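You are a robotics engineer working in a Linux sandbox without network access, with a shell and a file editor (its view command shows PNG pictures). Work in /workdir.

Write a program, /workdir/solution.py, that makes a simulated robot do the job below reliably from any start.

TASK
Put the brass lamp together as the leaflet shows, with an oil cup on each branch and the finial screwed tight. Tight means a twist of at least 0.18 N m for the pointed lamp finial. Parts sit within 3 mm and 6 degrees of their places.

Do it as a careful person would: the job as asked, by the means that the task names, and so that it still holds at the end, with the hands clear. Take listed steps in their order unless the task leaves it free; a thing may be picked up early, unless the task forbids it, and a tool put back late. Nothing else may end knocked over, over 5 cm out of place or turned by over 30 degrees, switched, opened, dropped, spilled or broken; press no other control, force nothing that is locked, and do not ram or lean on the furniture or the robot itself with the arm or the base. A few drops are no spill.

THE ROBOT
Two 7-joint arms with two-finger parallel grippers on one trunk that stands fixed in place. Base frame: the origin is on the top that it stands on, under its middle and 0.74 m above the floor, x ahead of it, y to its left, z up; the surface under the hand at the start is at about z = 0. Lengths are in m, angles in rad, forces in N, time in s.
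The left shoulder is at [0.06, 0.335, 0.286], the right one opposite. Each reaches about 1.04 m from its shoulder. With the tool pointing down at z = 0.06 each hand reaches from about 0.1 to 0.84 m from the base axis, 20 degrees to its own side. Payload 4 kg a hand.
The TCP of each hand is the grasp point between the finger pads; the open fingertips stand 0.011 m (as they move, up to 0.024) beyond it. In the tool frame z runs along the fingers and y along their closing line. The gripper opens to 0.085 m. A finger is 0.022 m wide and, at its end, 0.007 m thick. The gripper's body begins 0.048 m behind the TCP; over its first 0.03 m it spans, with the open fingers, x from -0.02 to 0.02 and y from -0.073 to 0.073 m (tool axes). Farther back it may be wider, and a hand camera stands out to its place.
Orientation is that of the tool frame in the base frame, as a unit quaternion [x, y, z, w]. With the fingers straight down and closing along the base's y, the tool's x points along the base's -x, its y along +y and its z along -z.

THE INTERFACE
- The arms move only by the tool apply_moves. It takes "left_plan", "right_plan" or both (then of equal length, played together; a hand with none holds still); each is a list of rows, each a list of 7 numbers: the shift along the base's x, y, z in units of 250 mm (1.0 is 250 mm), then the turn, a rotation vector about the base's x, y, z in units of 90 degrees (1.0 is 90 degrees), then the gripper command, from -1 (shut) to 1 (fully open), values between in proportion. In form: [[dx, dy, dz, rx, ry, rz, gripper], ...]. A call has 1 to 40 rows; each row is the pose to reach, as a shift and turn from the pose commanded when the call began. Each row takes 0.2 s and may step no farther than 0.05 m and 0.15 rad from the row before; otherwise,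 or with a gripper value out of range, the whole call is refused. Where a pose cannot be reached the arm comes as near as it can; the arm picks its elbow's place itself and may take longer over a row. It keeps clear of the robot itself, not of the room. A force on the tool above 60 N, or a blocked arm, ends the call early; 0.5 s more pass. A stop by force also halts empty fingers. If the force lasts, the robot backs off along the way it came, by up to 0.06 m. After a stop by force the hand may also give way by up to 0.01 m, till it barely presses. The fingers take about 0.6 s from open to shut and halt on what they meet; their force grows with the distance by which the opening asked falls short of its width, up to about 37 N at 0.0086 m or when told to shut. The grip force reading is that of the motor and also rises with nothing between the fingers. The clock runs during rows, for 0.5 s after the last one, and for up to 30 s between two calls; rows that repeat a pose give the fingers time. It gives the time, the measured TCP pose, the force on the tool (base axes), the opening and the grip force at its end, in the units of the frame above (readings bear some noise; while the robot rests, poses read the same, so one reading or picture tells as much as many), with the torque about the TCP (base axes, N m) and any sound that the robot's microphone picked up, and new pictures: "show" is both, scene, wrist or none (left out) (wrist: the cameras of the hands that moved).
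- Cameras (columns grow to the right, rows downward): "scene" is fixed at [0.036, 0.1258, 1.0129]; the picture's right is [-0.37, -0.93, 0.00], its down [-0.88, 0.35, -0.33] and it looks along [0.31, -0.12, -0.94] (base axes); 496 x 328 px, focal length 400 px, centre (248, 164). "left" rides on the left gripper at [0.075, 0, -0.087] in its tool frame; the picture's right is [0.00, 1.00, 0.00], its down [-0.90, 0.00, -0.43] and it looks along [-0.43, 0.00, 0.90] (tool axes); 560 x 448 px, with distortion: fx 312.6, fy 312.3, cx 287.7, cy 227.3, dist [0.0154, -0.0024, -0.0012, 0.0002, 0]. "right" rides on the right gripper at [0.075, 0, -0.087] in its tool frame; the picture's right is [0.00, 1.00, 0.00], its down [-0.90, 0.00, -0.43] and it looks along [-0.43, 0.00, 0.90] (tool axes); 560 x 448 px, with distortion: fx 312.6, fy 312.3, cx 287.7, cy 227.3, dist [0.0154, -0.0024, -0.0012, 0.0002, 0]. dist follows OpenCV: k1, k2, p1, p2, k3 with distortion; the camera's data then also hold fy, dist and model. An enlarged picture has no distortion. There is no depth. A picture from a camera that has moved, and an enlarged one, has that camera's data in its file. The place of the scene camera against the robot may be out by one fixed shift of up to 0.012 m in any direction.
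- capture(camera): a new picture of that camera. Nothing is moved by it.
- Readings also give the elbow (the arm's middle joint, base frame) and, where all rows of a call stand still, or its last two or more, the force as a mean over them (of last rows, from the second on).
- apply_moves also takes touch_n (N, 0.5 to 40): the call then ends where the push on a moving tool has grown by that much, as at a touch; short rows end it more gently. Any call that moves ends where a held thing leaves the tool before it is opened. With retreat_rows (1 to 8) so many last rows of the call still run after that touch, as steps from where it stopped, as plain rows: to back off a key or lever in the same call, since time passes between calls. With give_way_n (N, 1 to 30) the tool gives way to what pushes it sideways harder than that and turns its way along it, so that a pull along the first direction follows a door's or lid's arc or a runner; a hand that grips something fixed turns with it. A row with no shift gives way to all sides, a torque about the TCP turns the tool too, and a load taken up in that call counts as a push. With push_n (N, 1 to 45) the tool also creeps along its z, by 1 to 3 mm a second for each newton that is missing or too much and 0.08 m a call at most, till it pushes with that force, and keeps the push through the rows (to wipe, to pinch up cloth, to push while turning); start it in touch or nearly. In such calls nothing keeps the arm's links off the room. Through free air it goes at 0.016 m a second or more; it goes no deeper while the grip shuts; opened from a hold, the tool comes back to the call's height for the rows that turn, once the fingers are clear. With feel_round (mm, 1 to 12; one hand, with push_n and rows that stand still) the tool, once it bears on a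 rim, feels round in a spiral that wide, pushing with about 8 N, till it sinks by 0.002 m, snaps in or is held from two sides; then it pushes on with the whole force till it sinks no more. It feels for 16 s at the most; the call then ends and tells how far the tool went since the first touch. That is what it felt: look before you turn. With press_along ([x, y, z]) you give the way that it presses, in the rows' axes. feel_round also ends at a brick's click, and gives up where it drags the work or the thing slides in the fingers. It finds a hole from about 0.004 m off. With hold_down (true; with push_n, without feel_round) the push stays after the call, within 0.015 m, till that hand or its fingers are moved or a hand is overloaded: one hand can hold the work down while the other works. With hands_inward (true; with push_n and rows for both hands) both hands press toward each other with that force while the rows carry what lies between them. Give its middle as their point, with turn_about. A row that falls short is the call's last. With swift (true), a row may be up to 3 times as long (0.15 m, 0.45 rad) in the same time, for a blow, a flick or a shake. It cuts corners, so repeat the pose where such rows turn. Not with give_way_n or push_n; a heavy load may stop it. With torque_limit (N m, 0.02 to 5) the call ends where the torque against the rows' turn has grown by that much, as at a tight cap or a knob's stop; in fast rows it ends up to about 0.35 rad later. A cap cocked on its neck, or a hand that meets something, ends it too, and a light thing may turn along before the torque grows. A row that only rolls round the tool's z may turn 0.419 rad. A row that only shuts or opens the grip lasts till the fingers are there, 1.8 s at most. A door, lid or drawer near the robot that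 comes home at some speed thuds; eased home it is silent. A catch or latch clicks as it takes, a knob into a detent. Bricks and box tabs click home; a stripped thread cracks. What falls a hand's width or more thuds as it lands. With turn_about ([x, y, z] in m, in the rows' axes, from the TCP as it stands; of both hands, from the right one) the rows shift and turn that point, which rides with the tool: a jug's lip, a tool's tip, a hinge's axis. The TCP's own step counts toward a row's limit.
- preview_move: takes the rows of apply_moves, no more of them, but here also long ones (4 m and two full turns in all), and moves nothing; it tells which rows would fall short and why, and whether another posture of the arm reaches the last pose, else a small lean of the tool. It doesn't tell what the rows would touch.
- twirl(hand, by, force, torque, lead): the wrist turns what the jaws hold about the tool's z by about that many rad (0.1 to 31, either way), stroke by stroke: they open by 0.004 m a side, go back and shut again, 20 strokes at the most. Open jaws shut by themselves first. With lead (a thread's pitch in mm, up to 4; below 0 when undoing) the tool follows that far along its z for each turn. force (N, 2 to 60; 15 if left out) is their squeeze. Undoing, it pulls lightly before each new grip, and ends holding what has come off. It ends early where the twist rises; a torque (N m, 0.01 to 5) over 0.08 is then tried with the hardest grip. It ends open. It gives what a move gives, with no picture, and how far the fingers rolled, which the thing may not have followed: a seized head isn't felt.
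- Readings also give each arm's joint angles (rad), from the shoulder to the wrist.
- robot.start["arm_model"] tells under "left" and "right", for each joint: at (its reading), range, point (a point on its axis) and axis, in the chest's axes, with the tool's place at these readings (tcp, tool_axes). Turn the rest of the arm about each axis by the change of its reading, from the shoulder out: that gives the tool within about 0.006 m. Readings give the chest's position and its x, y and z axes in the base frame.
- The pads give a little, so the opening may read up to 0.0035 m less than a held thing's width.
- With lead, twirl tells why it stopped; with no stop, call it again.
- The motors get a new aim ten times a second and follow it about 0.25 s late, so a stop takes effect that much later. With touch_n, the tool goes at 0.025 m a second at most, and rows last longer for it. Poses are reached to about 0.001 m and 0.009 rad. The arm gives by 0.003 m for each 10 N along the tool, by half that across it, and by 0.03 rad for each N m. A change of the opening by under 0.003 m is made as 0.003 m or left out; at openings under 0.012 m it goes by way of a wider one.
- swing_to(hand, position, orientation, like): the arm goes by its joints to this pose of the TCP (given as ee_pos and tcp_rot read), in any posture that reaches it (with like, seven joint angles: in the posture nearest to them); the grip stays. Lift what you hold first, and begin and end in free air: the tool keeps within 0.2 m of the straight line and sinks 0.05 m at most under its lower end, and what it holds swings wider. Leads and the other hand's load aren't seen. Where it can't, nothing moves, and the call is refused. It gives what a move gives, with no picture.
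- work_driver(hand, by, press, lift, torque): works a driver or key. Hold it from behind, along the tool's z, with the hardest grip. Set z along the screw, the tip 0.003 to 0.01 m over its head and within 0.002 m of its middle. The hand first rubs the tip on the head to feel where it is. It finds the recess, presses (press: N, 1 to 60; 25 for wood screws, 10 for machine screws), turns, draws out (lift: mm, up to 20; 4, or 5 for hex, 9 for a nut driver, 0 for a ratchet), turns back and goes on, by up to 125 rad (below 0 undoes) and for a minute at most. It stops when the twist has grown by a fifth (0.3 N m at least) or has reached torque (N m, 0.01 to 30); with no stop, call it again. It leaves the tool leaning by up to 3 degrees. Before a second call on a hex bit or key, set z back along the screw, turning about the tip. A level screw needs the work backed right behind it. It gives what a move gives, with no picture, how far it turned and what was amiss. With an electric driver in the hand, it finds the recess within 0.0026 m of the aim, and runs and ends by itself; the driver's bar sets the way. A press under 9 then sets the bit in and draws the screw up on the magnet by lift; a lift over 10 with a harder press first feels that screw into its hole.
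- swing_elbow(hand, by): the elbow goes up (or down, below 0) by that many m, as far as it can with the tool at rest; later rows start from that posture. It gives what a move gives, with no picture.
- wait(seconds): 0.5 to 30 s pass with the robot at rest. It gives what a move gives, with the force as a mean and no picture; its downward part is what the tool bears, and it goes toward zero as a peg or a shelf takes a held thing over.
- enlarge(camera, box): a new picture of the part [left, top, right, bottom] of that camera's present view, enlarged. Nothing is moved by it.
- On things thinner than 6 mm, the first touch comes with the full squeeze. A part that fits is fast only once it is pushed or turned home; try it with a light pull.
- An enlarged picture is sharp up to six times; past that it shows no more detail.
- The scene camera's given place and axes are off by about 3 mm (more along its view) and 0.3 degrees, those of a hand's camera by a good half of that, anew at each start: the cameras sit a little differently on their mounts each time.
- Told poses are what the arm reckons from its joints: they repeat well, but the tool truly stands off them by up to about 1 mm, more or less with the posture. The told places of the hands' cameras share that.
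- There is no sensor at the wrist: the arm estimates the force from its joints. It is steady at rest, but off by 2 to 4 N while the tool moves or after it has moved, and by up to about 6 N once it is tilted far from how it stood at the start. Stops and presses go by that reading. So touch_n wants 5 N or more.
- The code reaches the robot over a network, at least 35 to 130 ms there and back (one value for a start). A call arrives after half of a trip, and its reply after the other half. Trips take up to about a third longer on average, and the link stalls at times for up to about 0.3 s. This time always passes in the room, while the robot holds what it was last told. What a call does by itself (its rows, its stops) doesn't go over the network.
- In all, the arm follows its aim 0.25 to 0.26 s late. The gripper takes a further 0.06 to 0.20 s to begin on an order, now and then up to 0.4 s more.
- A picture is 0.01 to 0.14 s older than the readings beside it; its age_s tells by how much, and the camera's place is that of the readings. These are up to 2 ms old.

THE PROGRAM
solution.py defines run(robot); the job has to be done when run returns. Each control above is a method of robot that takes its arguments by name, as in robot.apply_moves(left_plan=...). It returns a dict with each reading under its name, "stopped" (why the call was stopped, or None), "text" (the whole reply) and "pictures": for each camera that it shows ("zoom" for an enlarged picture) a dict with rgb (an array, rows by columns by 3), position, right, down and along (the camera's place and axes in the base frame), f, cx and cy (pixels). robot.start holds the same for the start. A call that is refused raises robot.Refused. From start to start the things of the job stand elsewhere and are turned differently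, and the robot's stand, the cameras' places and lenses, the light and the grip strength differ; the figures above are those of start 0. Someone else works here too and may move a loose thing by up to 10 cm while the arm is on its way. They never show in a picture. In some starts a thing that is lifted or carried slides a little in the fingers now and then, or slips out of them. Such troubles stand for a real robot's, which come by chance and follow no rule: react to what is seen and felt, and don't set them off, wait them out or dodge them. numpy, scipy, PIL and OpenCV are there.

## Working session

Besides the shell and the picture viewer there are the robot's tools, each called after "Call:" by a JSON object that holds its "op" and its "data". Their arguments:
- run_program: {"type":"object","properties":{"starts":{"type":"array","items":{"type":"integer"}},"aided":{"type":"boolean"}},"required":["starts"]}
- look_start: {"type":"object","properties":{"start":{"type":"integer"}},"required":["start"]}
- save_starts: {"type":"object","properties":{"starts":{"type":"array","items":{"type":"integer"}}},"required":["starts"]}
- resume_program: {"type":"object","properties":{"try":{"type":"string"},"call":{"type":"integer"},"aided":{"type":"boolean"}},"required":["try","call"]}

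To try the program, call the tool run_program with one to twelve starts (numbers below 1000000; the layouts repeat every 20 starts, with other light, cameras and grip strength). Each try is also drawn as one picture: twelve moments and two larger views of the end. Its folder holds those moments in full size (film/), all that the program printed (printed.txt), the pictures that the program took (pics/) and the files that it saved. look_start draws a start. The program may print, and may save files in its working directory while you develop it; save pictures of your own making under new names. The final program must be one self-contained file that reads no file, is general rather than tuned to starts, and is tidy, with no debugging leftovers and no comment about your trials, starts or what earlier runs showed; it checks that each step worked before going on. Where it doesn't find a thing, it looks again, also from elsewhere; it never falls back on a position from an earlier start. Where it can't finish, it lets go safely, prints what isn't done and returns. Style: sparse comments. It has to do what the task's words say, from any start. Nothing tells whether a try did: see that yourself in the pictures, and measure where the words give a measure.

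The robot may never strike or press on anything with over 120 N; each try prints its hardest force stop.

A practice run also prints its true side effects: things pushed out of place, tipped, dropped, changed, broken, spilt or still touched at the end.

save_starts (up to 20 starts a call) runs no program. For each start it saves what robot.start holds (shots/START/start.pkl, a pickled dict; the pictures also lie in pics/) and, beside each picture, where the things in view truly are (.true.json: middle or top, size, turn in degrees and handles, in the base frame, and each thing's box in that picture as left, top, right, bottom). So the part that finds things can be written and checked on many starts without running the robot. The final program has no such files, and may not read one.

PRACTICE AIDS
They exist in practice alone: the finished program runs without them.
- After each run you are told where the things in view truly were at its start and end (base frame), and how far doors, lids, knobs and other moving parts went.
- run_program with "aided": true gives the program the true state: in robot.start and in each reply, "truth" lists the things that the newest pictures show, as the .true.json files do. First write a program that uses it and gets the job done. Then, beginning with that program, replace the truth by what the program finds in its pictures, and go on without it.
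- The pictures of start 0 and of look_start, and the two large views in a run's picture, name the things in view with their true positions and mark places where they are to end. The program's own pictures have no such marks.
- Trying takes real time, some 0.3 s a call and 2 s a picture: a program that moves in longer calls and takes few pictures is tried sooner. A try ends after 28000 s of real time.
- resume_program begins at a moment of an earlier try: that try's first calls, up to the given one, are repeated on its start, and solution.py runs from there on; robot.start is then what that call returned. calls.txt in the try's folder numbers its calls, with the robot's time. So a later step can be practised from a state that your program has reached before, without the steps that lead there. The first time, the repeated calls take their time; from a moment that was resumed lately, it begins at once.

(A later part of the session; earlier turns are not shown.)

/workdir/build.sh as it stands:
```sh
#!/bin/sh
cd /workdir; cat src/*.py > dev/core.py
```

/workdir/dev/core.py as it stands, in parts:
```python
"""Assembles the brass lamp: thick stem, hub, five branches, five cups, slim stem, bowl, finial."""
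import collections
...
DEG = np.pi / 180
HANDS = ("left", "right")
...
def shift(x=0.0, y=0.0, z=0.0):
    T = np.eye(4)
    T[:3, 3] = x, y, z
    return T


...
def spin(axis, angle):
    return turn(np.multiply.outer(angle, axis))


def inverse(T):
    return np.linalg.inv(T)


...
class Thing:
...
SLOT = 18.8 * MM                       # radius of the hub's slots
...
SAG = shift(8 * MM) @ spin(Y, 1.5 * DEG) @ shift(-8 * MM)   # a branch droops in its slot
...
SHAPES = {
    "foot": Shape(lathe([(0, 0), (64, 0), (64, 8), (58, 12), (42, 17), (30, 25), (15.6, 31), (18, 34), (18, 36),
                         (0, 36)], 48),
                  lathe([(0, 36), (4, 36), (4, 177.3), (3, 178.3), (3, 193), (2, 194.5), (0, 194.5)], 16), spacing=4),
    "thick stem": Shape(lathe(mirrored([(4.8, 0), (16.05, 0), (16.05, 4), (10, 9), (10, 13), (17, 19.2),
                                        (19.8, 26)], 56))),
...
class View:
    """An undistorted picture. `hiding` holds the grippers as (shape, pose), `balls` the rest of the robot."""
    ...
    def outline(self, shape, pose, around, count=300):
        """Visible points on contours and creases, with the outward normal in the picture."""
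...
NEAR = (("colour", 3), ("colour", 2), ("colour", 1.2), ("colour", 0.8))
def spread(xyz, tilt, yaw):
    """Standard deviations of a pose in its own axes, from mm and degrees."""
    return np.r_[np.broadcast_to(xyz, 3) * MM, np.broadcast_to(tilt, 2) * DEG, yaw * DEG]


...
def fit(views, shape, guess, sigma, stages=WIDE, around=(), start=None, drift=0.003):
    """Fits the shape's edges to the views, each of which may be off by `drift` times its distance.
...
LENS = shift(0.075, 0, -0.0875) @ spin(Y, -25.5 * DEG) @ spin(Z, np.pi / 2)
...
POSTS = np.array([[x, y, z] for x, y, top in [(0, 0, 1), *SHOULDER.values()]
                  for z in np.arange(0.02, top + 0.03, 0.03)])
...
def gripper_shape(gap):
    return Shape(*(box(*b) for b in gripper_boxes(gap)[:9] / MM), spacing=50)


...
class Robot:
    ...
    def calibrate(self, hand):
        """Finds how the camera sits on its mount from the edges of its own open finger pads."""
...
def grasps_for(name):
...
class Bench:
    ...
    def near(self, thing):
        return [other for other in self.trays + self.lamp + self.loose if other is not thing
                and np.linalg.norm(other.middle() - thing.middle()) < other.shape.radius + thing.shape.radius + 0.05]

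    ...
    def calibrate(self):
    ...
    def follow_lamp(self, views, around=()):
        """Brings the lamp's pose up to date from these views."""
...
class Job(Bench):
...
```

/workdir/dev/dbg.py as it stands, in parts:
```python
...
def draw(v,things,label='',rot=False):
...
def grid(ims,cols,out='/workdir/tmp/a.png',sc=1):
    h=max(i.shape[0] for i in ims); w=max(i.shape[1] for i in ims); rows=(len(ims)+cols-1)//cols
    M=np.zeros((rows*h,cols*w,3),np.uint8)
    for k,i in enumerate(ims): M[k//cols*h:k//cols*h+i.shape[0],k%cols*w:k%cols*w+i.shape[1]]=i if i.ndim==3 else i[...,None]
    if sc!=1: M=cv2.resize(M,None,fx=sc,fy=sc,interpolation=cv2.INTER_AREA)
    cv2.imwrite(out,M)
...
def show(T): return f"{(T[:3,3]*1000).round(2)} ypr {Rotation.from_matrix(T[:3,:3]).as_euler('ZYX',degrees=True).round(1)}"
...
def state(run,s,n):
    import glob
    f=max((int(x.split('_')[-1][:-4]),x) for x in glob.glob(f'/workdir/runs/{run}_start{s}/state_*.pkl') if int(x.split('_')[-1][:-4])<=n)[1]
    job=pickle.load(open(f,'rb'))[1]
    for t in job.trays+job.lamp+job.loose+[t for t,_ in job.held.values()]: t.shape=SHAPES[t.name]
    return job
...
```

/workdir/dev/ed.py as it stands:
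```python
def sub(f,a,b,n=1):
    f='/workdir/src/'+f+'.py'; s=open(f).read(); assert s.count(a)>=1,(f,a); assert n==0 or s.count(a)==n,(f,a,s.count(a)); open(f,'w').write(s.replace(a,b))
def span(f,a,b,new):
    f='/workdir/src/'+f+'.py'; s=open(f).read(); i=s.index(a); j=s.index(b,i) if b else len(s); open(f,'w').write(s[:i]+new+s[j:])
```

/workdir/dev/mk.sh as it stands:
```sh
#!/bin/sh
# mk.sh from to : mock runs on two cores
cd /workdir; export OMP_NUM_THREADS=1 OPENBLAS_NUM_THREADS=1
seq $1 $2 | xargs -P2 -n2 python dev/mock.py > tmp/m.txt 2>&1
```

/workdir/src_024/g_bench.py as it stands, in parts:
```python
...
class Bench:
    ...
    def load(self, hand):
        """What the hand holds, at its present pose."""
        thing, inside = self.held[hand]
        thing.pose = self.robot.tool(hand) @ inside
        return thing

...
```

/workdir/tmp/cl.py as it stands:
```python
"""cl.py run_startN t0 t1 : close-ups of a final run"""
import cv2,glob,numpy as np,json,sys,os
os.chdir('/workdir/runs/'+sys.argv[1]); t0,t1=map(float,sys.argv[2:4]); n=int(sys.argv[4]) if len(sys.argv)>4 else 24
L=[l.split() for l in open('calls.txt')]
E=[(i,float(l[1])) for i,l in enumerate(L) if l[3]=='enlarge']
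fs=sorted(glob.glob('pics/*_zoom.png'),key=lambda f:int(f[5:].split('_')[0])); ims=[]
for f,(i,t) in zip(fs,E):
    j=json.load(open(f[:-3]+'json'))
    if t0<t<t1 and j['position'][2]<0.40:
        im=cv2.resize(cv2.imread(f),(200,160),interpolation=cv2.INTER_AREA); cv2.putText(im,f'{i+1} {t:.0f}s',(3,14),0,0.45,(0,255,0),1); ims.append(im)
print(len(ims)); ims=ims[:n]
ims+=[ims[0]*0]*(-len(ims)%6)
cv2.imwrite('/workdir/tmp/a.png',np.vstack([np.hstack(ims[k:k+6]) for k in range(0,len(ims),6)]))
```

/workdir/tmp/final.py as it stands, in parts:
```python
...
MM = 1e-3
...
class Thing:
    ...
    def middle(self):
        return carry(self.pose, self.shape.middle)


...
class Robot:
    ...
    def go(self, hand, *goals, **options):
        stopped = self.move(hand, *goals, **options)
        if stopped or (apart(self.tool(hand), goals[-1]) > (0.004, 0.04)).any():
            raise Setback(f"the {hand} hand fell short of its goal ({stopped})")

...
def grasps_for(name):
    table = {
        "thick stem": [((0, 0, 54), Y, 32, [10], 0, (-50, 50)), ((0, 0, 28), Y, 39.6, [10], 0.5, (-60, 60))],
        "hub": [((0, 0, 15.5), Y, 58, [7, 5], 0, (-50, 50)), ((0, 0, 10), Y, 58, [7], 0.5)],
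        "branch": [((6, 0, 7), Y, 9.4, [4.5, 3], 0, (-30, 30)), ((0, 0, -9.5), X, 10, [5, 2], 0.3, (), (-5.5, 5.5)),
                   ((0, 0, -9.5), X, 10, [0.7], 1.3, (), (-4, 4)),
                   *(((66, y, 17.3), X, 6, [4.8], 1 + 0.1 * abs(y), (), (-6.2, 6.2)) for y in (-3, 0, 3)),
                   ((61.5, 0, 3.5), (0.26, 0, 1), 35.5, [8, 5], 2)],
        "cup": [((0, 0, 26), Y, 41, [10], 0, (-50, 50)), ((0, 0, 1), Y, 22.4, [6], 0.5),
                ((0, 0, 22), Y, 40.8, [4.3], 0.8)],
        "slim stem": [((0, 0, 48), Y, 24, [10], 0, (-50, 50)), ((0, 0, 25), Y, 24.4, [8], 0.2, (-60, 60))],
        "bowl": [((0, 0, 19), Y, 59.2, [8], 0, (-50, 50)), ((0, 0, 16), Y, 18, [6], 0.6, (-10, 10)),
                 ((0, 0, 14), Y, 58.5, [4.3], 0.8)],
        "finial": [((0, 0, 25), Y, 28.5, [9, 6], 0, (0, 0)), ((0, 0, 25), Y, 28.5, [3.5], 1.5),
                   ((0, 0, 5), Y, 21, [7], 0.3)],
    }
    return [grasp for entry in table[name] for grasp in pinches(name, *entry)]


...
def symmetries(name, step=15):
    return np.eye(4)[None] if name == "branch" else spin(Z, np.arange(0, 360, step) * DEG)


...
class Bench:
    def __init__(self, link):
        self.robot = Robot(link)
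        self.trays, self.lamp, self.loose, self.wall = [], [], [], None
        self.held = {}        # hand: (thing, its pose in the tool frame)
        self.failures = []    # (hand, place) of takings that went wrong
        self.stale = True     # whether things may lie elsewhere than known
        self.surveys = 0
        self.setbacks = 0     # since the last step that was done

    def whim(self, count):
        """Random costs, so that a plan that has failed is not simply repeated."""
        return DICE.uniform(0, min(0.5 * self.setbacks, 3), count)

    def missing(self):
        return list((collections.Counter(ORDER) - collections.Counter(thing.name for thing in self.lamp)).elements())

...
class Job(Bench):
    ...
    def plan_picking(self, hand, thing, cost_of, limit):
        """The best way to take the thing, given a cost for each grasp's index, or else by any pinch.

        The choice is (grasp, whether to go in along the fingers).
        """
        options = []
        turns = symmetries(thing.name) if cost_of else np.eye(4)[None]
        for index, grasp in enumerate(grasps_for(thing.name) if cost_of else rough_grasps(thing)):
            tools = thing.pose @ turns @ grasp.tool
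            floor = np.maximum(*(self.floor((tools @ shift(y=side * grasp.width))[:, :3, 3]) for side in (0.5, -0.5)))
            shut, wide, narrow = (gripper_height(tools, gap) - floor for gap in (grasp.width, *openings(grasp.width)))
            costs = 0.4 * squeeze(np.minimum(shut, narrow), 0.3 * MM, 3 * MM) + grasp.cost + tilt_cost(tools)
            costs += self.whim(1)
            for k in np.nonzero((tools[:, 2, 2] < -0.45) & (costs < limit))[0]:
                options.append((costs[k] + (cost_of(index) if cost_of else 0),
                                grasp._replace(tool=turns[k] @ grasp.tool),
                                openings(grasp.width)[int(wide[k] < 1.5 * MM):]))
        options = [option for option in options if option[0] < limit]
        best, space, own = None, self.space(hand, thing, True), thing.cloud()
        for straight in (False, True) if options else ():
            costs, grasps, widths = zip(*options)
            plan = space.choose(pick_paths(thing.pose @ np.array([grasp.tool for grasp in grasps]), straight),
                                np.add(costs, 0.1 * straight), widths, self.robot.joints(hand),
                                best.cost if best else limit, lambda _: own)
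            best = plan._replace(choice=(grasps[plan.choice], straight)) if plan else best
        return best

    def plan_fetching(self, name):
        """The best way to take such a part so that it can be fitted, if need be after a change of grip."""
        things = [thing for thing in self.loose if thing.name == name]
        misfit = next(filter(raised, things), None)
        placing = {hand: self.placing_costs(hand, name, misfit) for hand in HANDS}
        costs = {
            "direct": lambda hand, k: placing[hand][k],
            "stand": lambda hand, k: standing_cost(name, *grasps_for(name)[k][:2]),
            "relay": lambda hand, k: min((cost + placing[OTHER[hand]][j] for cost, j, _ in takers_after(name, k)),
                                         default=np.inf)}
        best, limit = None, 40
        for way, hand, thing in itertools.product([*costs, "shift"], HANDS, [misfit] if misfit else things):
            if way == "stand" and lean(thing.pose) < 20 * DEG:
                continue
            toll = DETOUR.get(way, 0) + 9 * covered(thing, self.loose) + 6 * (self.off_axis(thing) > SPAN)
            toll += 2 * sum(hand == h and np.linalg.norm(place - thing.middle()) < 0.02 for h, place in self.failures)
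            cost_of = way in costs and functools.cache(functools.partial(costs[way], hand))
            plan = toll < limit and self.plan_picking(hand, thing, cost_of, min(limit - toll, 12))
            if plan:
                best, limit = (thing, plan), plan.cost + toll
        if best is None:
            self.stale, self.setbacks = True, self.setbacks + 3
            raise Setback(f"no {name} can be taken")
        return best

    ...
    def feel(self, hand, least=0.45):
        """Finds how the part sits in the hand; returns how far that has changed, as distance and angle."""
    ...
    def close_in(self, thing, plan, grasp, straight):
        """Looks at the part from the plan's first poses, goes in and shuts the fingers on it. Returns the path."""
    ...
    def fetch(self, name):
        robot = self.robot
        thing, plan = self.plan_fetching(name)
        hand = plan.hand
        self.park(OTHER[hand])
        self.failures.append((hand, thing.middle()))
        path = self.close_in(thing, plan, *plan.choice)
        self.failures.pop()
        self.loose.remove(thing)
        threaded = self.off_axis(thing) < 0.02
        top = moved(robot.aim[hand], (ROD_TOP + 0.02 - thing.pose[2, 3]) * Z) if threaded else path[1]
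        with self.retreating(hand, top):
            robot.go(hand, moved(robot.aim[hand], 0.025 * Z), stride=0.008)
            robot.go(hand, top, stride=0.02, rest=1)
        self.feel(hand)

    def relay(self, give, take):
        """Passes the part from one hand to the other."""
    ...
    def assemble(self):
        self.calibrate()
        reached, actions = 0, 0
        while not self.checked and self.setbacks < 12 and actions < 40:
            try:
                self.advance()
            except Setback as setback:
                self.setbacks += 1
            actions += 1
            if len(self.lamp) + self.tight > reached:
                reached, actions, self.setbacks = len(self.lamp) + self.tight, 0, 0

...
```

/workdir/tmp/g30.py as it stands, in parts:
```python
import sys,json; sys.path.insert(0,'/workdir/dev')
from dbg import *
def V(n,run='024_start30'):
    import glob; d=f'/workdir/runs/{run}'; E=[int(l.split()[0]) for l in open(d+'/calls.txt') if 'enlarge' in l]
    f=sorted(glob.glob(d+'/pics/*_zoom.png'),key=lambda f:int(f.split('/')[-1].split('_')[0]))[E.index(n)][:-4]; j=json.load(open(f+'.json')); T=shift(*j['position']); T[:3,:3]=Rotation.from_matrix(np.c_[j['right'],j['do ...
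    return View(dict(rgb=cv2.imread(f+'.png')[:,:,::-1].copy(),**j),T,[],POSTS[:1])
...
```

```bash
cd /workdir && cat > tmp/e5.py <<'E'
import sys; sys.path.insert(0,'/workdir/dev')
from ed import *
sub('f_plan','''                   *(((66, y, 17.3), X, 6, [4.8], 1 + 0.1 * abs(y), (), (-6.2, 6.2)) for y in (-3, 0, 3)),
''','''                   *(((66, 0, 17.3), X, 6, [depth], cost, (), (-6.2, 6.2))
                     for depth, cost in ((4.8, 1), (3.3, 1.8), (1.8, 6))),
''')
sub('g_bench','''        self.failures = []    # (hand, place) of takings that went wrong''','''        self.failures = []    # (hand, grasp's width, place) of takings that went wrong''')
sub('g_bench','''    def missing(self):''','''    def failed_on(self, thing):
        return [(hand, width) for hand, width, place in self.failures if np.linalg.norm(place - thing.middle()) < 0.02]

    def missing(self):''')
sub('h_job','''            costs += self.whim(1)
''','''            costs += self.whim(1) + 3 * grasp.cost * sum(abs(width - grasp.width) < MM for _, width in failed)
''')
sub('h_job','''        options = []
        turns = symmetries(thing.name)''','''        options, failed = [], self.failed_on(thing)
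        turns = symmetries(thing.name)''')
sub('h_job','''            toll += 2 * sum(hand == h and np.linalg.norm(place - thing.middle()) < 0.02 for h, place in self.failures)
''','''            toll += 2 * sum(hand == h for h, _ in self.failed_on(thing))
''')
sub('h_job','''        self.failures.append((hand, thing.middle()))
        path = self.close_in(thing, plan, *plan.choice)
        self.failures.pop()
''','''        self.failures.append((hand, plan.choice[0].width, thing.middle()))
        path = self.close_in(thing, plan, *plan.choice)
''')
sub('h_job','''            robot.go(hand, top, stride=0.02, rest=1)
        self.feel(hand)
''','''            robot.go(hand, top, stride=0.02, rest=1)
        self.feel(hand)
        self.failures.pop()
''')
sub('h_job','self.setbacks < 12 and actions < 40','self.setbacks < 24 and actions < 70')
E
python tmp/e5.py && ./build.sh && python dev/final.py tmp/final.py && timeout 560 sh dev/mk.sh 0 7; grep -v '^Setback' tmp/m.txt | cut -c1-250
```

```text
unused arg plan_picking _ 1497
1918 lines
2 OK 98s sw91 huR0 brR2 relay brL3 relay brR4 relay brR4 relay brL1 rest !branch cannot be fitted with t@deliver brR4 relay cuL0 !cup~lef@fetch cuL1 cuL0 cuR0 cuR1 slL1 boL0 fiR1 rest fiR0
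0 OK 136s sw129 huL1 brR3 relay brL1 rest !branch cannot be fitted with t@deliver brL1 rest !branch cannot be fitted with t@deliver brR3 relay brL2 relay brL5 relay !branch~@deliver brR4 relay !branch~@deliver brR3 relay !branch~@deliver brR4 relay b
3 OK 73s sw73 huL1 !hub~lef@fetch huR1 brL4 relay brR3 relay brL4 relay brL2 relay cuR0 slR0 boR0 fiL2 rest fiR1
1 OK 125s sw98 thR1 huR0 brR1 relay brL4 relay brL7 !branch~@fetch brL4 relay brL1 relay brL1 relay cuR0 cuR1 slR0 boR0 !bowl~ri@fetch boR1 fiR1 rest fiR1 !finial~@fetch fiR1 rest fiR1
4 OK 102s sw79 huR1 brL1 relay brR7 relay brL1 relay brL3 relay brR4 relay cuL0 slL0 boL0 fiR0 !finial~@fetch fiL4 rest fiL0
5 OK 82s sw84 thR1 huR0 !hub~rig@fetch huL1 brR2 relay brR3 relay brL4 relay brR1 relay cuL0 !cup~lef@fetch cuR0 cuL1 slL0 boL0 fiL1 rest fiL0
6 OK 128s sw107 huL1 brL4 relay brL4 relay brL7 relay brR2 rest !branch cannot be fitted with t@deliver brR4 relay !branch~@deliver brR4 !branch~@fetch brR4 relay brR1 !branch~@fetch brR5 relay cuL0 cuR0 slL1 boL0 fiL1
7 OK 138s sw114 thR1 huR0 brR2 relay !branch~@deliver brR3 relay !branch~@deliver brR1 brL3 relay brR4 relay !branch~@deliver brR4 relay !branch~@deliver brL4 relay brR7 relay brL1 rest !branch cannot be fitted with t@deliver brR4 relay !branch~@deli
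```

```bash
cd /workdir && python dev/final.py solution.py && python -c "import solution" && cp -r src src_025 && cp solution.py tmp/solution_025.py; md5sum solution.py
```

```text
unused arg plan_picking _ 1497
1918 lines
76cd651ae8b822d948f9c14e546802a6  solution.py
```

Call:
{"op": "run_program", "data": {"starts": [31,32,35,36,37,38,39,50]}}

```text
start 31: the program ran to its end; ended at 1708 s after 1199 calls; force stops 0; side effects: none; picture: runs/025_start31/film.png
truly, at the start (base frame, m): lamp foot middle [0.251, -0.048, 0.097], turned 55.0 degrees; thick lamp stem middle [0.248, -0.222, 0.032], turned -90.0 degrees; five-slot lamp hub middle [0.138, -0.214, 0.01], turned -109.0 degrees; slim lamp stem middle [0.295, -0.218, 0.029], turned -113.0 degrees; wide oil bowl middle [0.248, -0.412, 0.014], turned -90.0 degrees; lamp branch middle [0.294, 0.362, 0.019], turned -97.0 degrees; small oil cup middle [0.328, -0.327, 0.018], turned -36.0 degrees; lamp branch middle [0.385, 0.212, 0.013], turned 94.0 degrees; small oil cup middle [0.258, -0.331, 0.018], turned 84.0 degrees; lamp branch middle [0.225, 0.275, 0.014], turned 25.0 degrees; small oil cup middle [0.333, -0.432, 0.018], turned -90.0 degrees; lamp branch middle [0.414, 0.1, 0.017], turned 23.0 degrees; small oil cup middle [0.449, -0.339, 0.018], turned 147.0 degrees; lamp branch middle [0.194, 0.098, 0.009], turned -57.0 degrees; small oil cup middle [0.418, -0.402, 0.018], turned -90.0 degrees; pointed lamp finial middle [0.338, -0.2, 0.019], turned -164.0 degrees
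truly, at the end (base frame, m): lamp foot middle [0.251, -0.048, 0.097], turned 55.0 degrees; thick lamp stem middle [0.251, -0.048, 0.064], turned -90.0 degrees; five-slot lamp hub middle [0.25, -0.047, 0.102], turned -98.0 degrees; slim lamp stem middle [0.251, -0.047, 0.137], turned -130.0 degrees; wide oil bowl middle [0.25, -0.047, 0.172], turned -91.0 degrees; lamp branch middle [0.291, -0.085, 0.113], turned -44.0 degrees; small oil cup middle [0.235, 0.037, 0.136], turned -83.0 degrees; lamp branch middle [0.24, 0.008, 0.113], turned 100.0 degrees; small oil cup middle [0.213, -0.125, 0.136], turned 83.0 degrees; lamp branch middle [0.195, -0.04, 0.113], turned 172.0 degrees; small oil cup middle [0.165, -0.036, 0.136], turned -157.0 degrees; lamp branch middle [0.299, -0.021, 0.113], turned 28.0 degrees; small oil cup middle [0.313, -0.106, 0.136], turned 145.0 degrees; lamp branch middle [0.226, -0.097, 0.113], turned -116.0 degrees; small oil cup middle [0.326, -0.006, 0.136], turned -77.0 degrees; pointed lamp finial middle [0.251, -0.048, 0.209], turned -164.0 degrees
Setback: the hub has slid in the fingers.
Setback: the fingers missed the branch.
Setback: the right hand fell short of its goal (the held thing left the tool).
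Setback: the cup has slipped out of the right hand.
The lamp is together and the finial is tight.

start 32: the program ran to its end; ended at 1313 s after 914 calls; force stops 0; side effects: none; picture: runs/025_start32/film.png
truly, at the start (base frame, m): lamp foot middle [0.329, -0.005, 0.097], turned -161.0 degrees; thick lamp stem middle [0.3, -0.18, 0.032], turned -127.0 degrees; five-slot lamp hub middle [0.209, -0.28, 0.014], turned -22.0 degrees; slim lamp stem middle [0.31, -0.237, 0.029], turned -32.0 degrees; wide oil bowl middle [0.198, -0.362, 0.014], turned -90.0 degrees; lamp branch middle [0.365, 0.271, 0.027], turned -83.0 degrees; small oil cup middle [0.06, -0.202, 0.014], turned 151.0 degrees; lamp branch middle [0.381, 0.158, 0.009], turned -139.0 degrees; small oil cup middle [0.283, -0.312, 0.018], turned -90.0 degrees; lamp branch middle [0.183, 0.222, 0.021], turned 81.0 degrees; small oil cup middle [0.283, -0.382, 0.018], turned -90.0 degrees; lamp branch middle [0.229, 0.298, 0.013], turned -27.0 degrees; small oil cup middle [0.384, -0.265, 0.018], turned 106.0 degrees; lamp branch middle [0.258, 0.195, 0.035], turned -179.0 degrees; small oil cup middle [0.368, -0.352, 0.018], turned -90.0 degrees; pointed lamp finial middle [0.385, -0.153, 0.019], turned -99.0 degrees
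truly, at the end (base frame, m): lamp foot middle [0.329, -0.005, 0.097], turned -161.0 degrees; thick lamp stem middle [0.328, -0.005, 0.064], turned -124.0 degrees; five-slot lamp hub middle [0.328, -0.004, 0.102], turned -55.0 degrees; wide oil bowl middle [0.329, -0.004, 0.172], turned -106.0 degrees; lamp branch middle [0.344, -0.057, 0.113], turned -73.0 degrees; small oil cup middle [0.259, 0.047, 0.136], turned 169.0 degrees; lamp branch middle [0.384, -0.005, 0.113], turned -1.0 degrees; small oil cup middle [0.356, 0.077, 0.136], turned -93.0 degrees; lamp branch middle [0.346, 0.048, 0.113], turned 71.0 degrees; small oil cup middle [0.258, -0.055, 0.136], turned -130.0 degrees; lamp branch middle [0.283, -0.037, 0.113], turned -145.0 degrees; small oil cup middle [0.414, -0.005, 0.136], turned 101.0 degrees; lamp branch middle [0.284, 0.029, 0.113], turned 143.0 degrees; small oil cup middle [0.353, -0.087, 0.136], turned -42.0 degrees; pointed lamp finial middle [0.329, -0.005, 0.209], turned 142.0 degrees; yellow t-shirt middle [0.154, 0.767, 0.028], its own corners (two of the hem, then the upper outer ends) [[0.131, 0.716, 0.001], [0.076, 0.818, 0.002], [0.072, 0.811, 0.002], [0.201, 0.743, 0.001]], the middle of its top edge [0.212, 0.815, 0.005], 19% lying open
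Setback: the cup has slid in the fingers.
The lamp is together and the finial is tight.

start 35: the program ran to its end; ended at 2036 s after 1389 calls; force stops 0; side effects: none; picture: runs/025_start35/film.png
truly, at the start (base frame, m): lamp foot middle [0.34, 0.077, 0.097], turned 21.0 degrees; thick lamp stem middle [0.222, -0.126, 0.032], turned 71.0 degrees; five-slot lamp hub middle [0.248, -0.212, 0.014], turned -90.0 degrees; slim lamp stem middle [0.351, -0.177, 0.029], turned -98.0 degrees; lamp branch middle [0.232, 0.454, 0.019], turned -110.0 degrees; small oil cup middle [0.114, -0.169, 0.014], turned -149.0 degrees; lamp branch middle [0.203, 0.199, 0.026], turned -13.0 degrees; small oil cup middle [0.333, -0.262, 0.018], turned -90.0 degrees; lamp branch middle [0.415, 0.22, 0.018], turned -2.0 degrees; small oil cup middle [0.333, -0.332, 0.018], turned -90.0 degrees; lamp branch middle [0.383, 0.356, 0.021], turned -79.0 degrees; small oil cup middle [0.394, -0.123, 0.018], turned 73.0 degrees; lamp branch middle [0.216, 0.305, 0.014], turned -31.0 degrees; small oil cup middle [0.404, -0.21, 0.018], turned 20.0 degrees; pointed lamp finial middle [0.35, -0.045, 0.015], turned 10.0 degrees; lamp leaflet middle [0.585, -0.051, 0.133], turned -92.0 degrees
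truly, at the end (base frame, m): lamp foot middle [0.34, 0.077, 0.097], turned 21.0 degrees; thick lamp stem middle [0.34, 0.077, 0.064], turned 86.0 degrees; five-slot lamp hub middle [0.34, 0.076, 0.102], turned -96.0 degrees; slim lamp stem middle [0.34, 0.077, 0.137], turned -80.0 degrees; wide oil bowl middle [0.34, 0.077, 0.172], turned -44.0 degrees; lamp branch middle [0.317, 0.026, 0.113], turned -114.0 degrees; small oil cup middle [0.322, 0.16, 0.136], turned -119.0 degrees; lamp branch middle [0.329, 0.131, 0.113], turned 102.0 degrees; small oil cup middle [0.415, 0.119, 0.136], turned -105.0 degrees; lamp branch middle [0.382, 0.039, 0.113], turned -42.0 degrees; small oil cup middle [0.254, 0.085, 0.136], turned -96.0 degrees; lamp branch middle [0.389, 0.104, 0.113], turned 30.0 degrees; small oil cup middle [0.305, -0.002, 0.136], turned 105.0 degrees; lamp branch middle [0.285, 0.082, 0.113], turned 174.0 degrees; small oil cup middle [0.405, 0.019, 0.136], turned 55.0 degrees; pointed lamp finial middle [0.34, 0.077, 0.209], turned -133.0 degrees
Setback: the branch has slid in the fingers.
Setback: the branch cannot be fitted with this grip.
Setback: the left hand fell short of its goal (the held thing left the tool).
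Setback: the branch has slipped out of the left hand.
Setback: the fingers missed the cup.
The lamp is together and the finial is tight.

start 36: the program ran to its end; ended at 2085 s after 1545 calls; force stops 0; side effects: none; picture: runs/025_start36/film.png
truly, at the start (base frame, m): lamp foot middle [0.343, 0.072, 0.097], turned 28.0 degrees; thick lamp stem middle [0.319, -0.112, 0.032], turned 179.0 degrees; five-slot lamp hub middle [0.104, -0.195, 0.01], turned 29.0 degrees; slim lamp stem middle [0.108, -0.115, 0.025], turned -129.0 degrees; wide oil bowl middle [0.248, -0.312, 0.014], turned -90.0 degrees; lamp branch middle [0.265, 0.222, 0.021], turned 0.0 degrees; small oil cup middle [0.22, -0.228, 0.018], turned 155.0 degrees; lamp branch middle [0.405, 0.371, 0.021], turned 97.0 degrees; small oil cup middle [0.33, -0.203, 0.018], turned 36.0 degrees; lamp branch middle [0.26, 0.287, 0.021], turned -158.0 degrees; small oil cup middle [0.333, -0.332, 0.018], turned -90.0 degrees; lamp branch middle [0.422, 0.206, 0.013], turned 37.0 degrees; small oil cup middle [0.418, -0.212, 0.018], turned -90.0 degrees; lamp branch middle [0.249, 0.443, 0.017], turned 68.0 degrees; small oil cup middle [0.435, -0.277, 0.018], turned 161.0 degrees; pointed lamp finial middle [0.378, -0.129, 0.019], turned 96.0 degrees
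truly, at the end (base frame, m): lamp foot middle [0.343, 0.072, 0.097], turned 28.0 degrees; thick lamp stem middle [0.343, 0.072, 0.064], turned 175.0 degrees; five-slot lamp hub middle [0.342, 0.071, 0.102], turned 32.0 degrees; wide oil bowl middle [0.342, 0.072, 0.172], turned -44.0 degrees; lamp branch middle [0.291, 0.092, 0.113], turned 158.0 degrees; small oil cup middle [0.262, 0.104, 0.136], turned 150.0 degrees; lamp branch middle [0.396, 0.085, 0.113], turned 14.0 degrees; small oil cup middle [0.348, 0.157, 0.136], turned 30.0 degrees; lamp branch middle [0.346, 0.127, 0.113], turned 86.0 degrees; small oil cup middle [0.287, 0.005, 0.136], turned -100.0 degrees; lamp branch middle [0.372, 0.024, 0.113], turned -58.0 degrees; small oil cup middle [0.388, -0.001, 0.136], turned -73.0 degrees; lamp branch middle [0.307, 0.029, 0.113], turned -130.0 degrees; small oil cup middle [0.426, 0.092, 0.136], turned -159.0 degrees; pointed lamp finial middle [0.343, 0.072, 0.209], turned -60.0 degrees; yellow t-shirt middle [0.204, 0.817, 0.028], its own corners (two of the hem, then the upper outer ends) [[0.181, 0.766, 0.001], [0.126, 0.868, 0.002], [0.122, 0.861, 0.002], [0.251, 0.793, 0.001]], the middle of its top edge [0.262, 0.865, 0.005], 19% lying open
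Setback: the left hand fell short of its goal (the held thing left the tool).
Setback: the hub has slipped out of the left hand.
Setback: the branch has slid in the fingers.
Setback: the branch has slid in the fingers.
Setback: the right hand fell short of its goal (None).
Setback: the branch cannot be fitted with this grip.
Setback: the right hand fell short of its goal (the held thing left the tool).
Setback: the cup has slipped out of the right hand.
Setback: the right hand fell short of its goal (the held thing left the tool).
Setback: the finial has slipped out of the right hand.
The lamp is together and the finial is tight.

start 37: the program ran to its end; ended at 1281 s after 920 calls; force stops 0; side effects: none; picture: runs/025_start37/film.png
truly, at the start (base frame, m): lamp foot middle [0.276, 0.073, 0.097], turned -168.0 degrees; thick lamp stem middle [0.14, -0.249, 0.028], turned 173.0 degrees; five-slot lamp hub middle [0.248, -0.212, 0.014], turned -90.0 degrees; slim lamp stem middle [0.371, -0.117, 0.029], turned -168.0 degrees; wide oil bowl middle [0.248, -0.312, 0.014], turned -90.0 degrees; lamp branch middle [0.39, 0.446, 0.024], turned -94.0 degrees; small oil cup middle [0.264, -0.129, 0.018], turned 57.0 degrees; lamp branch middle [0.311, 0.411, 0.035], turned 175.0 degrees; small oil cup middle [0.121, -0.138, 0.014], turned 140.0 degrees; lamp branch middle [0.2, 0.295, 0.012], turned -141.0 degrees; small oil cup middle [0.333, -0.332, 0.018], turned -90.0 degrees; lamp branch middle [0.398, 0.257, 0.014], turned 141.0 degrees; small oil cup middle [0.428, -0.241, 0.018], turned -161.0 degrees; lamp branch middle [0.296, 0.322, 0.021], turned -113.0 degrees; small oil cup middle [0.411, -0.057, 0.014], turned -98.0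 degrees; pointed lamp finial middle [0.431, -0.303, 0.019], turned 111.0 degrees
truly, at the end (base frame, m): lamp foot middle [0.276, 0.073, 0.097], turned -168.0 degrees; five-slot lamp hub middle [0.275, 0.073, 0.102], turned -95.0 degrees; slim lamp stem middle [0.275, 0.073, 0.137], turned -153.0 degrees; wide oil bowl middle [0.275, 0.073, 0.172], turned -104.0 degrees; lamp branch middle [0.254, 0.022, 0.113], turned -113.0 degrees; small oil cup middle [0.19, 0.081, 0.136], turned 65.0 degrees; lamp branch middle [0.323, 0.101, 0.113], turned 31.0 degrees; small oil cup middle [0.255, 0.157, 0.136], turned 133.0 degrees; lamp branch middle [0.22, 0.078, 0.113], turned 175.0 degrees; small oil cup middle [0.242, -0.006, 0.136], turned -97.0 degrees; lamp branch middle [0.263, 0.127, 0.113], turned 103.0 degrees; small oil cup middle [0.34, 0.017, 0.136], turned -154.0 degrees; lamp branch middle [0.317, 0.036, 0.113], turned -41.0 degrees; small oil cup middle [0.349, 0.117, 0.136], turned -85.0 degrees; pointed lamp finial middle [0.276, 0.073, 0.209], turned 52.0 degrees
The lamp is together and the finial is tight.

start 38: the program ran to its end; ended at 2741 s after 2030 calls; force stops 0; side effects: none; picture: runs/025_start38/film.png
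truly, at the start (base frame, m): lamp foot middle [0.302, 0.07, 0.097], turned 60.0 degrees; thick lamp stem middle [0.139, -0.285, 0.028], turned 81.0 degrees; five-slot lamp hub middle [0.248, -0.212, 0.014], turned -90.0 degrees; slim lamp stem middle [0.317, -0.25, 0.029], turned -2.0 degrees; wide oil bowl middle [0.248, -0.312, 0.014], turned -90.0 degrees; lamp branch middle [0.292, 0.457, 0.035], turned -174.0 degrees; small oil cup middle [0.233, -0.138, 0.018], turned -90.0 degrees; lamp branch middle [0.281, 0.365, 0.021], turned -108.0 degrees; small oil cup middle [0.166, -0.208, 0.014], turned 17.0 degrees; lamp branch middle [0.409, 0.342, 0.014], turned 160.0 degrees; small oil cup middle [0.333, -0.332, 0.018], turned -90.0 degrees; lamp branch middle [0.223, 0.358, 0.021], turned -79.0 degrees; small oil cup middle [0.443, -0.264, 0.018], turned 175.0 degrees; lamp branch middle [0.41, 0.399, 0.013], turned 26.0 degrees; small oil cup middle [0.387, -0.291, 0.018], turned 0.0 degrees; pointed lamp finial middle [0.429, -0.097, 0.019], turned -16.0 degrees
truly, at the end (base frame, m): lamp foot middle [0.386, 0.019, 0.097], turned 60.0 degrees; thick lamp stem middle [0.385, 0.019, 0.064], turned 99.0 degrees; five-slot lamp hub middle [0.385, 0.019, 0.102], turned -112.0 degrees; wide oil bowl middle [0.386, 0.019, 0.172], turned -22.0 degrees; lamp branch middle [0.389, 0.074, 0.113], turned 86.0 degrees; small oil cup middle [0.469, 0.039, 0.136], turned -46.0 degrees; lamp branch middle [0.439, 0.032, 0.113], turned 14.0 degrees; small oil cup middle [0.305, 0.051, 0.136], turned 35.0 degrees; lamp branch middle [0.35, -0.024, 0.113], turned -130.0 degrees; small oil cup middle [0.391, 0.104, 0.136], turned -170.0 degrees; lamp branch middle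 [0.415, -0.028, 0.113], turned -58.0 degrees; small oil cup middle [0.431, -0.054, 0.136], turned -163.0 degrees; lamp branch middle [0.333, 0.04, 0.113], turned 158.0 degrees; small oil cup middle [0.33, -0.047, 0.136], turned 5.0 degrees; pointed lamp finial middle [0.386, 0.019, 0.209], turned 104.0 degrees
Setback: the lamp is not where it was.
Setback: the right hand fell short of its goal (the held thing left the tool).
Setback: the branch has slipped out of the right hand.
Setback: the branch cannot be fitted with this grip.
Setback: the left arm was stopped on its way (the held thing left the tool).
Setback: the branch has slipped out of the left hand.
Setback: the left arm was stopped on its way (the held thing left the tool).
Setback: the branch has slipped out of the left hand.
Setback: the branch has slid in the fingers.
Setback: the right hand fell short of its goal (None).
Setback: the branch has slid in the fingers.
Setback: the branch cannot be fitted with this grip.
Setback: the cup has slid in the fingers.
Setback: the finial cannot be fitted with this grip.
The lamp is together and the finial is tight.

start 39: the program ran to its end; ended at 1279 s after 907 calls; force stops 0; side effects: none; picture: runs/025_start39/film.png
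truly, at the start (base frame, m): lamp foot middle [0.298, 0.096, 0.097], turned 149.0 degrees; thick lamp stem middle [0.055, -0.082, 0.028], turned 38.0 degrees; five-slot lamp hub middle [0.094, -0.204, 0.01], turned -138.0 degrees; slim lamp stem middle [0.212, -0.079, 0.029], turned 160.0 degrees; wide oil bowl middle [0.198, -0.262, 0.014], turned -90.0 degrees; lamp branch middle [0.155, 0.449, 0.013], turned 159.0 degrees; small oil cup middle [0.283, -0.142, 0.018], turned -90.0 degrees; lamp branch middle [0.217, 0.35, 0.021], turned -57.0 degrees; small oil cup middle [0.283, -0.212, 0.018], turned -90.0 degrees; lamp branch middle [0.371, 0.411, 0.012], turned -43.0 degrees; small oil cup middle [0.283, -0.282, 0.018], turned -90.0 degrees; lamp branch middle [0.352, 0.267, 0.019], turned 143.0 degrees; small oil cup middle [0.354, -0.127, 0.018], turned 3.0 degrees; lamp branch middle [0.251, 0.266, 0.035], turned 179.0 degrees; small oil cup middle [0.368, -0.252, 0.018], turned -90.0 degrees; pointed lamp finial middle [0.312, -0.045, 0.019], turned -162.0 degrees
truly, at the end (base frame, m): lamp foot middle [0.298, 0.096, 0.097], turned 149.0 degrees; thick lamp stem middle [0.298, 0.097, 0.064], turned 81.0 degrees; five-slot lamp hub middle [0.298, 0.097, 0.102], turned -152.0 degrees; wide oil bowl middle [0.298, 0.096, 0.172], turned -89.0 degrees; lamp branch middle [0.336, 0.137, 0.113], turned 46.0 degrees; small oil cup middle [0.212, 0.082, 0.136], turned -81.0 degrees; lamp branch middle [0.348, 0.072, 0.113], turned -26.0 degrees; small oil cup middle [0.357, 0.158, 0.136], turned -135.0 degrees; lamp branch middle [0.243, 0.087, 0.113], turned -170.0 degrees; small oil cup middle [0.257, 0.173, 0.136], turned -107.0 degrees; lamp branch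 middle [0.272, 0.146, 0.113], turned 118.0 degrees; small oil cup middle [0.285, 0.011, 0.136], turned 22.0 degrees; lamp branch middle [0.29, 0.042, 0.113], turned -98.0 degrees; small oil cup middle [0.375, 0.059, 0.136], turned -87.0 degrees; pointed lamp finial middle [0.298, 0.096, 0.209], turned 54.0 degrees; yellow t-shirt middle [0.154, 0.867, 0.028], its own corners (two of the hem, then the upper outer ends) [[0.131, 0.816, 0.001], [0.076, 0.918, 0.002], [0.072, 0.911, 0.002], [0.201, 0.843, 0.001]], the middle of its top edge [0.212, 0.915, 0.005], 19% lying open
The lamp is together and the finial is tight.

start 50: the program ran to its end; ended at 2706 s after 1916 calls; force stops 0; side effects: none; picture: runs/025_start50/film.png
truly, at the start (base frame, m): lamp foot middle [0.35, 0.067, 0.097], turned -1.0 degrees; thick lamp stem middle [0.228, -0.156, 0.032], turned -128.0 degrees; five-slot lamp hub middle [0.172, -0.287, 0.01], turned 177.0 degrees; slim lamp stem middle [0.282, -0.252, 0.029], turned -123.0 degrees; wide oil bowl middle [0.247, -0.323, 0.014], turned -91.0 degrees; lamp branch middle [0.232, 0.458, 0.012], turned 49.0 degrees; small oil cup middle [0.346, -0.175, 0.018], turned 5.0 degrees; lamp branch middle [0.285, 0.33, 0.021], turned 105.0 degrees; small oil cup middle [0.333, -0.273, 0.018], turned -91.0 degrees; lamp branch middle [0.373, 0.386, 0.013], turned -75.0 degrees; small oil cup middle [0.332, -0.343, 0.018], turned -91.0 degrees; lamp branch middle [0.393, 0.259, 0.014], turned -153.0 degrees; small oil cup middle [0.43, -0.058, 0.014], turned -113.0 degrees; lamp branch middle [0.197, 0.212, 0.012], turned -141.0 degrees; small oil cup middle [0.405, -0.324, 0.018], turned 164.0 degrees; pointed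 lamp finial middle [0.428, -0.214, 0.019], turned -26.0 degrees
truly, at the end (base frame, m): lamp foot middle [0.35, 0.067, 0.097], turned -1.0 degrees; thick lamp stem middle [0.35, 0.067, 0.064], turned -114.0 degrees; five-slot lamp hub middle [0.35, 0.067, 0.102], turned 147.0 degrees; wide oil bowl middle [0.351, 0.067, 0.172], turned -106.0 degrees; lamp branch middle [0.38, 0.113, 0.113], turned 57.0 degrees; small oil cup middle [0.354, -0.019, 0.136], turned 18.0 degrees; lamp branch middle [0.403, 0.052, 0.113], turned -15.0 degrees; small oil cup middle [0.269, 0.036, 0.136], turned -84.0 degrees; lamp branch middle [0.352, 0.011, 0.113], turned -87.0 degrees; small oil cup middle [0.295, 0.133, 0.136], turned -107.0 degrees; lamp branch middle [0.297, 0.047, 0.113], turned -159.0 degrees; small oil cup middle [0.397, 0.138, 0.136], turned -115.0 degrees; lamp branch middle [0.314, 0.11, 0.113], turned 129.0 degrees; small oil cup middle [0.433, 0.044, 0.136], turned -116.0 degrees; pointed lamp finial middle [0.35, 0.067, 0.209], turned 59.0 degrees; yellow t-shirt middle [0.204, 0.817, 0.028], its own corners (two of the hem, then the upper outer ends) [[0.181, 0.766, 0.001], [0.126, 0.868, 0.002], [0.122, 0.861, 0.002], [0.251, 0.793, 0.001]], the middle of its top edge [0.262, 0.865, 0.005], 19% lying open
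Setback: the fingers missed the hub.
Setback: the branch has slid in the fingers.
Setback: the branch cannot be fitted with this grip.
Setback: the branch cannot be fitted with this grip.
Setback: the part has slid in the fingers.
Setback: the fingers missed the branch.
Setback: the branch cannot be fitted with this grip.
Setback: the right hand fell short of its goal (the held thing left the tool).
Setback: the cup has slipped out of the right hand.
The lamp is together and the finial is tight.
```

```bash
cd /workdir; cat > tmp/sv4.py <<'E'
import glob,json,sys,os,itertools
for r in sys.argv[1:]:
    os.chdir('/workdir/runs/'+r)
    L=[l.split() for l in open('calls.txt')]; E=[(i,float(l[1])) for i,l in enumerate(L) if l[3]=='enlarge']
    fs=sorted(glob.glob('pics/*_zoom.png'),key=lambda f:int(f[5:].split('_')[0]))
    hi=[(abs(json.load(open(f[:-3]+'json'))['position'][2]-0.44)<0.002,t) for f,(i,t) in zip(fs,E)]
    print(r,[(int(g[0][1]),int(g[-1][1])) for k,g in ((k,list(g)) for k,g in itertools.groupby(hi,key=lambda p:p[0])) if k and len(g)>8])
E
python tmp/sv4.py 025_start36 025_start38
```

```text
025_start36 [(20, 128), (233, 366), (778, 923), (1199, 1322), (1650, 1769)]
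025_start38 [(20, 125), (200, 329), (469, 603), (720, 854), (965, 1094), (1151, 1284), (1458, 1594), (2286, 2402)]
```

```bash
cd /workdir && python tmp/cl.py 025_start36 640 778 24; awk '$2>690 && $2<780{printf "%s %s %s; ", $1,$2,substr($4,1,2)}' runs/025_start36/calls.txt
```

```text
40
580 690.1 ap; 581 691.1 ap; 582 692.0 ap; 583 693.0 ap; 584 694.7 ap; 585 694.8 en; 586 694.8 en; 587 697.1 ap; 588 697.2 en; 589 697.2 en; 590 700.2 ap; 591 701.4 sw; 592 702.3 ap; 593 703.3 ap; 594 703.3 en; 595 703.4 en; 596 704.5 ap; 597 704.5 en; 598 704.6 en; 599 706.0 ap; 600 706.1 en; 601 706.2 en; 602 708.5 ap; 603 708.5 en; 604 708.6 en; 605 710.0 en; 606 711.1 ap; 607 712.0 ap; 608 713.1 ap; 609 714.2 ap; 610 714.2 en; 611 714.3 en; 612 716.5 ap; 613 716.5 en; 614 716.6 en; 615 718.8 ap; 616 718.9 en; 617 719.0 en; 618 720.3 en; 619 721.4 ap; 620 722.3 ap; 621 723.3 ap; 622 724.2 ap; 623 726.1 ap; 624 727.1 ap; 625 727.1 en; 626 727.2 en; 627 729.3 ap; 628 729.4 en; 629 729.5 en; 630 732.8 ap; 631 737.0 sw; 632 739.8 sw; 633 742.6 sw; 634 743.8 sw; 635 744.8 ap; 636 744.8 en; 637 744.9 en; 638 747.8 ap; 639 749.1 ap; 640 752.1 sw; 641 753.0 ap; 642 753.1 en; 643 754.4 ap; 644 757.0 ap; 645 758.5 ap; 646 759.9 ap; 647 761.0 ap; 648 762.8 ap; 649 765.1 sw; 650 767.4 sw; 651 769.6 sw; 652 771.9 sw; 653 774.4 sw; 654 777.1 sw; 655 778.0 ap; 656 778.0 en; 
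```

View /workdir/tmp/a.png

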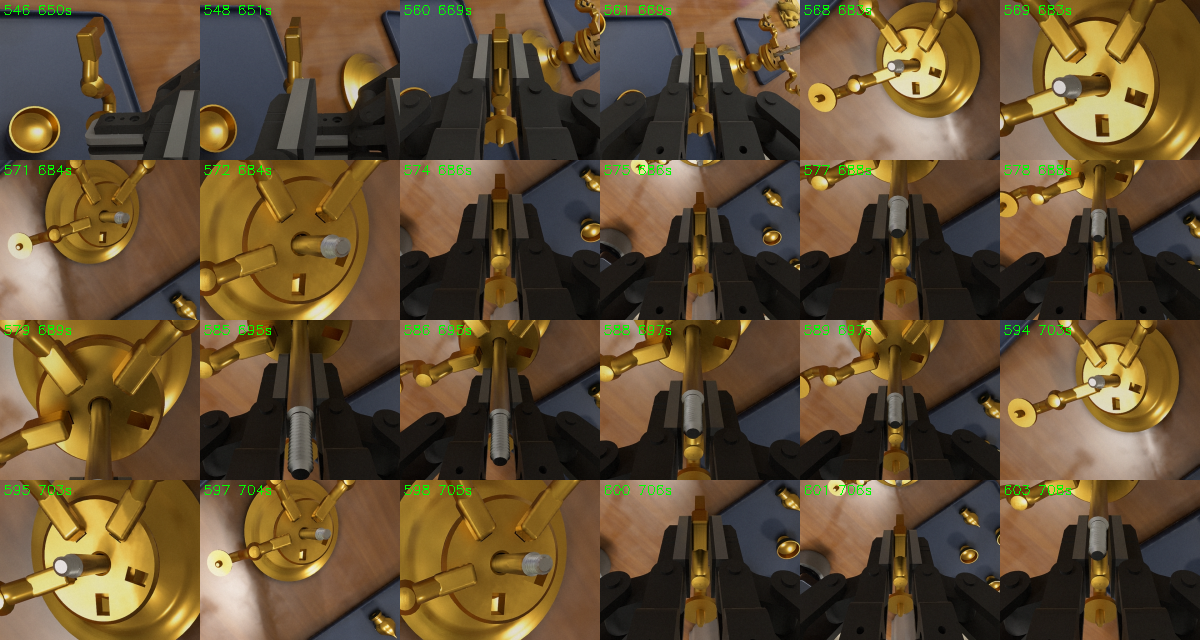

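```bash
cd /workdir && cat > dev/replay.py <<'E'
"""replays the pictures of a final run through Job.feel"""
import sys,json,glob; sys.path.insert(0,'/workdir/dev')
import core
from dbg import *
class Pics:
    def __init__(s,run):
        d=f'/workdir/runs/{run}'; s.E=[int(l.split()[0]) for l in open(d+'/calls.txt') if 'enlarge' in l]
        s.fs=sorted(glob.glob(d+'/pics/*_zoom.png'),key=lambda f:int(f.split('/')[-1].split('_')[0]))
    def pic(s,n):
        f=s.fs[s.E.index(n)]; j=json.load(open(f[:-3]+'json')); T=shift(*j['position']); T[:3,:3]=Rotation.from_matrix(np.c_[j['right'],j['down'],j['along']]).as_matrix()
        return dict(rgb=cv2.imread(f)[:,:,::-1].copy(),**j),T@inverse(LENS)
class RR(Robot):
    def __init__(s,P): s.P=P; s.mount={h:LENS for h in HANDS}; s.g=0.0851; s.n=3; s.q=[]
    def tool(s,h): return s.P.pic(s.n)[1]
    def gap(s,h): return s.g
    def look(s,h,*a):
        n=s.q.pop(0) if len(s.q)>1 else s.q[0]; p,T=s.P.pic(n)
        return View(p,T@s.mount[h],[(gripper_shape(round(s.g,4)),T)],POSTS[:1])
def make(run,hand,foot,hubyaw,branches,lampviews):
    r=RR(Pics(run))
    for h,q in zip(HANDS,([3,4],[5,6])): r.q=q; r.n=q[0]; r.calibrate(h)
    j=Job.__new__(Job); j.robot=r; j.trays=[]; j.loose=[]; j.held={}; j.stale=False
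    F=shift(*foot); j.lamp=[Thing('foot',F),Thing('thick stem',F@shift(z=.036)),Thing('hub',F@shift(z=.092)@spin(Z,hubyaw*DEG))]
    j.lamp+=[Thing('branch',F@spin(Z,a*DEG)@shift(SLOT,0,.112)@SAG) for a in branches]
    r.g=0.01; vs=[]
    for n in lampviews: r.q=[n]; vs.append(r.look(hand))
    j.follow_lamp(vs); return j
def first(j,hand,n):
    r=j.robot; r.n=n; r.q=[n]; v=r.look(hand); T=r.tool(hand); sh=SHAPES['branch']
    c=[fit([v],sh,T@inverse(g.tool),spread(2,4,4),NEAR,(),drift=0) for g in grasps_for('branch') if g.fits]
    p,s=max(c,key=lambda x:(x[1]-.3)*len(v.outline(sh,x[0],())[0])); j.held[hand]=Thing('branch',p),inverse(T)@p; print('first',round(s,2),show(inverse(j.held[hand][1])))
def feel(j,hand,ns,least=0):
    r=j.robot; r.n=ns[0]; r.q=list(ns); j.feel(hand,least)
E
cat > tmp/r36.py <<'E'
import sys; sys.path.insert(0,'/workdir/dev')
from replay import *
ims=[]
def fm(x): return f'{x:.2f}' if isinstance(x,float) else str(x.round(1)) if isinstance(x,np.ndarray) else str(x)
core.log=lambda *a: print(*map(fm,a))
j=make('025_start36','right',(0.343,0.072,0),14,[14,86,158],[568,571])
def dump(name,views,things):
    t=j.held['right'][0]; print('    visible',len(views[0].outline(t.shape,things[0][1],j.near(t))[0]),'z',round(things[0][1][2,3]*1e3,1)); ims.append(draw(views[0],[(*things[0],j.near(t))]))
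core.dump=dump
first(j,'right',574)
for n in (574,577,585,588,600,603,610,613,616,625,628,636): print(n,end=' '); feel(j,'right',[n,n+1])
grid(ims[:8],4,sc=0.55)
E
python tmp/r36.py 2>&1 | tail -32 | paste -s | sed 's/\t    / /g; s/\t/\n/g'
```

```text
calibrate left 0.81 [ 0.8  0.2 -2.6 -1.4 -0.3 -2.7]
calibrate right 0.83 [-0.4 -0.4  1.4  1.1  0.5  4.6]
lamp 0.69 [-0.3 -0.3  0.7 -0.1 -0.   1.2]
first 0.66 [ 4.93  0.53 29.4 ] ypr [ 179.7    0.3 -179.2]
574 feel branch 0.01 0.66 [ 0.1 -0.  -0.1  0.  -0.   0. ] visible 240 z 243.4
577 feel branch 0.01 0.64 [-0.   0.   0.  -0.8 -0.  -0.3] visible 138 z 140.2
585 feel branch 0.01 0.76 [ 0.2  0.4  0.1 -1.   0.2  1.7] visible 11 z 113.7
588 feel branch 0.01 0.70 [-0.3 -0.  -0.   1.4 -0.1 -1.9] visible 94 z 135.8
600 feel branch 0.01 0.68 [ 0.1 -0.3 -0.1  0.6 -0.   0.6] visible 243 z 240.3
603 feel branch 0.01 0.70 [-0.1  0.1  0.1 -0.3 -0.  -0.3] visible 134 z 138.0
610 feel branch 0.01 0.63 [ 0.1  0.  -0.1 -0.6 -0.  -0.2] visible 79 z 133.0
613 feel branch 0.01 0.63 [-0.1 -0.1  0.1  0.1  0.1  0.3] visible 115 z 138.3
616 feel branch 0.01 0.63 [ 0.  -0.2 -0.   0.2 -0.   0.1] visible 122 z 137.7
625 feel branch 0.01 0.40 [-22.5   2.2   3.9   4.6  30.   -1.4] visible 86 z 117.4
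628 feel branch 0.01 0.46 [ 8.2 -1.4 -9.7 -2.9  0.8  0.9] visible 73 z 111.9
636 feel branch 0.01 0.67 [ 14.2  -1.   17.   -1.9 -28.2  -0.5] visible 248 z 120.3
```

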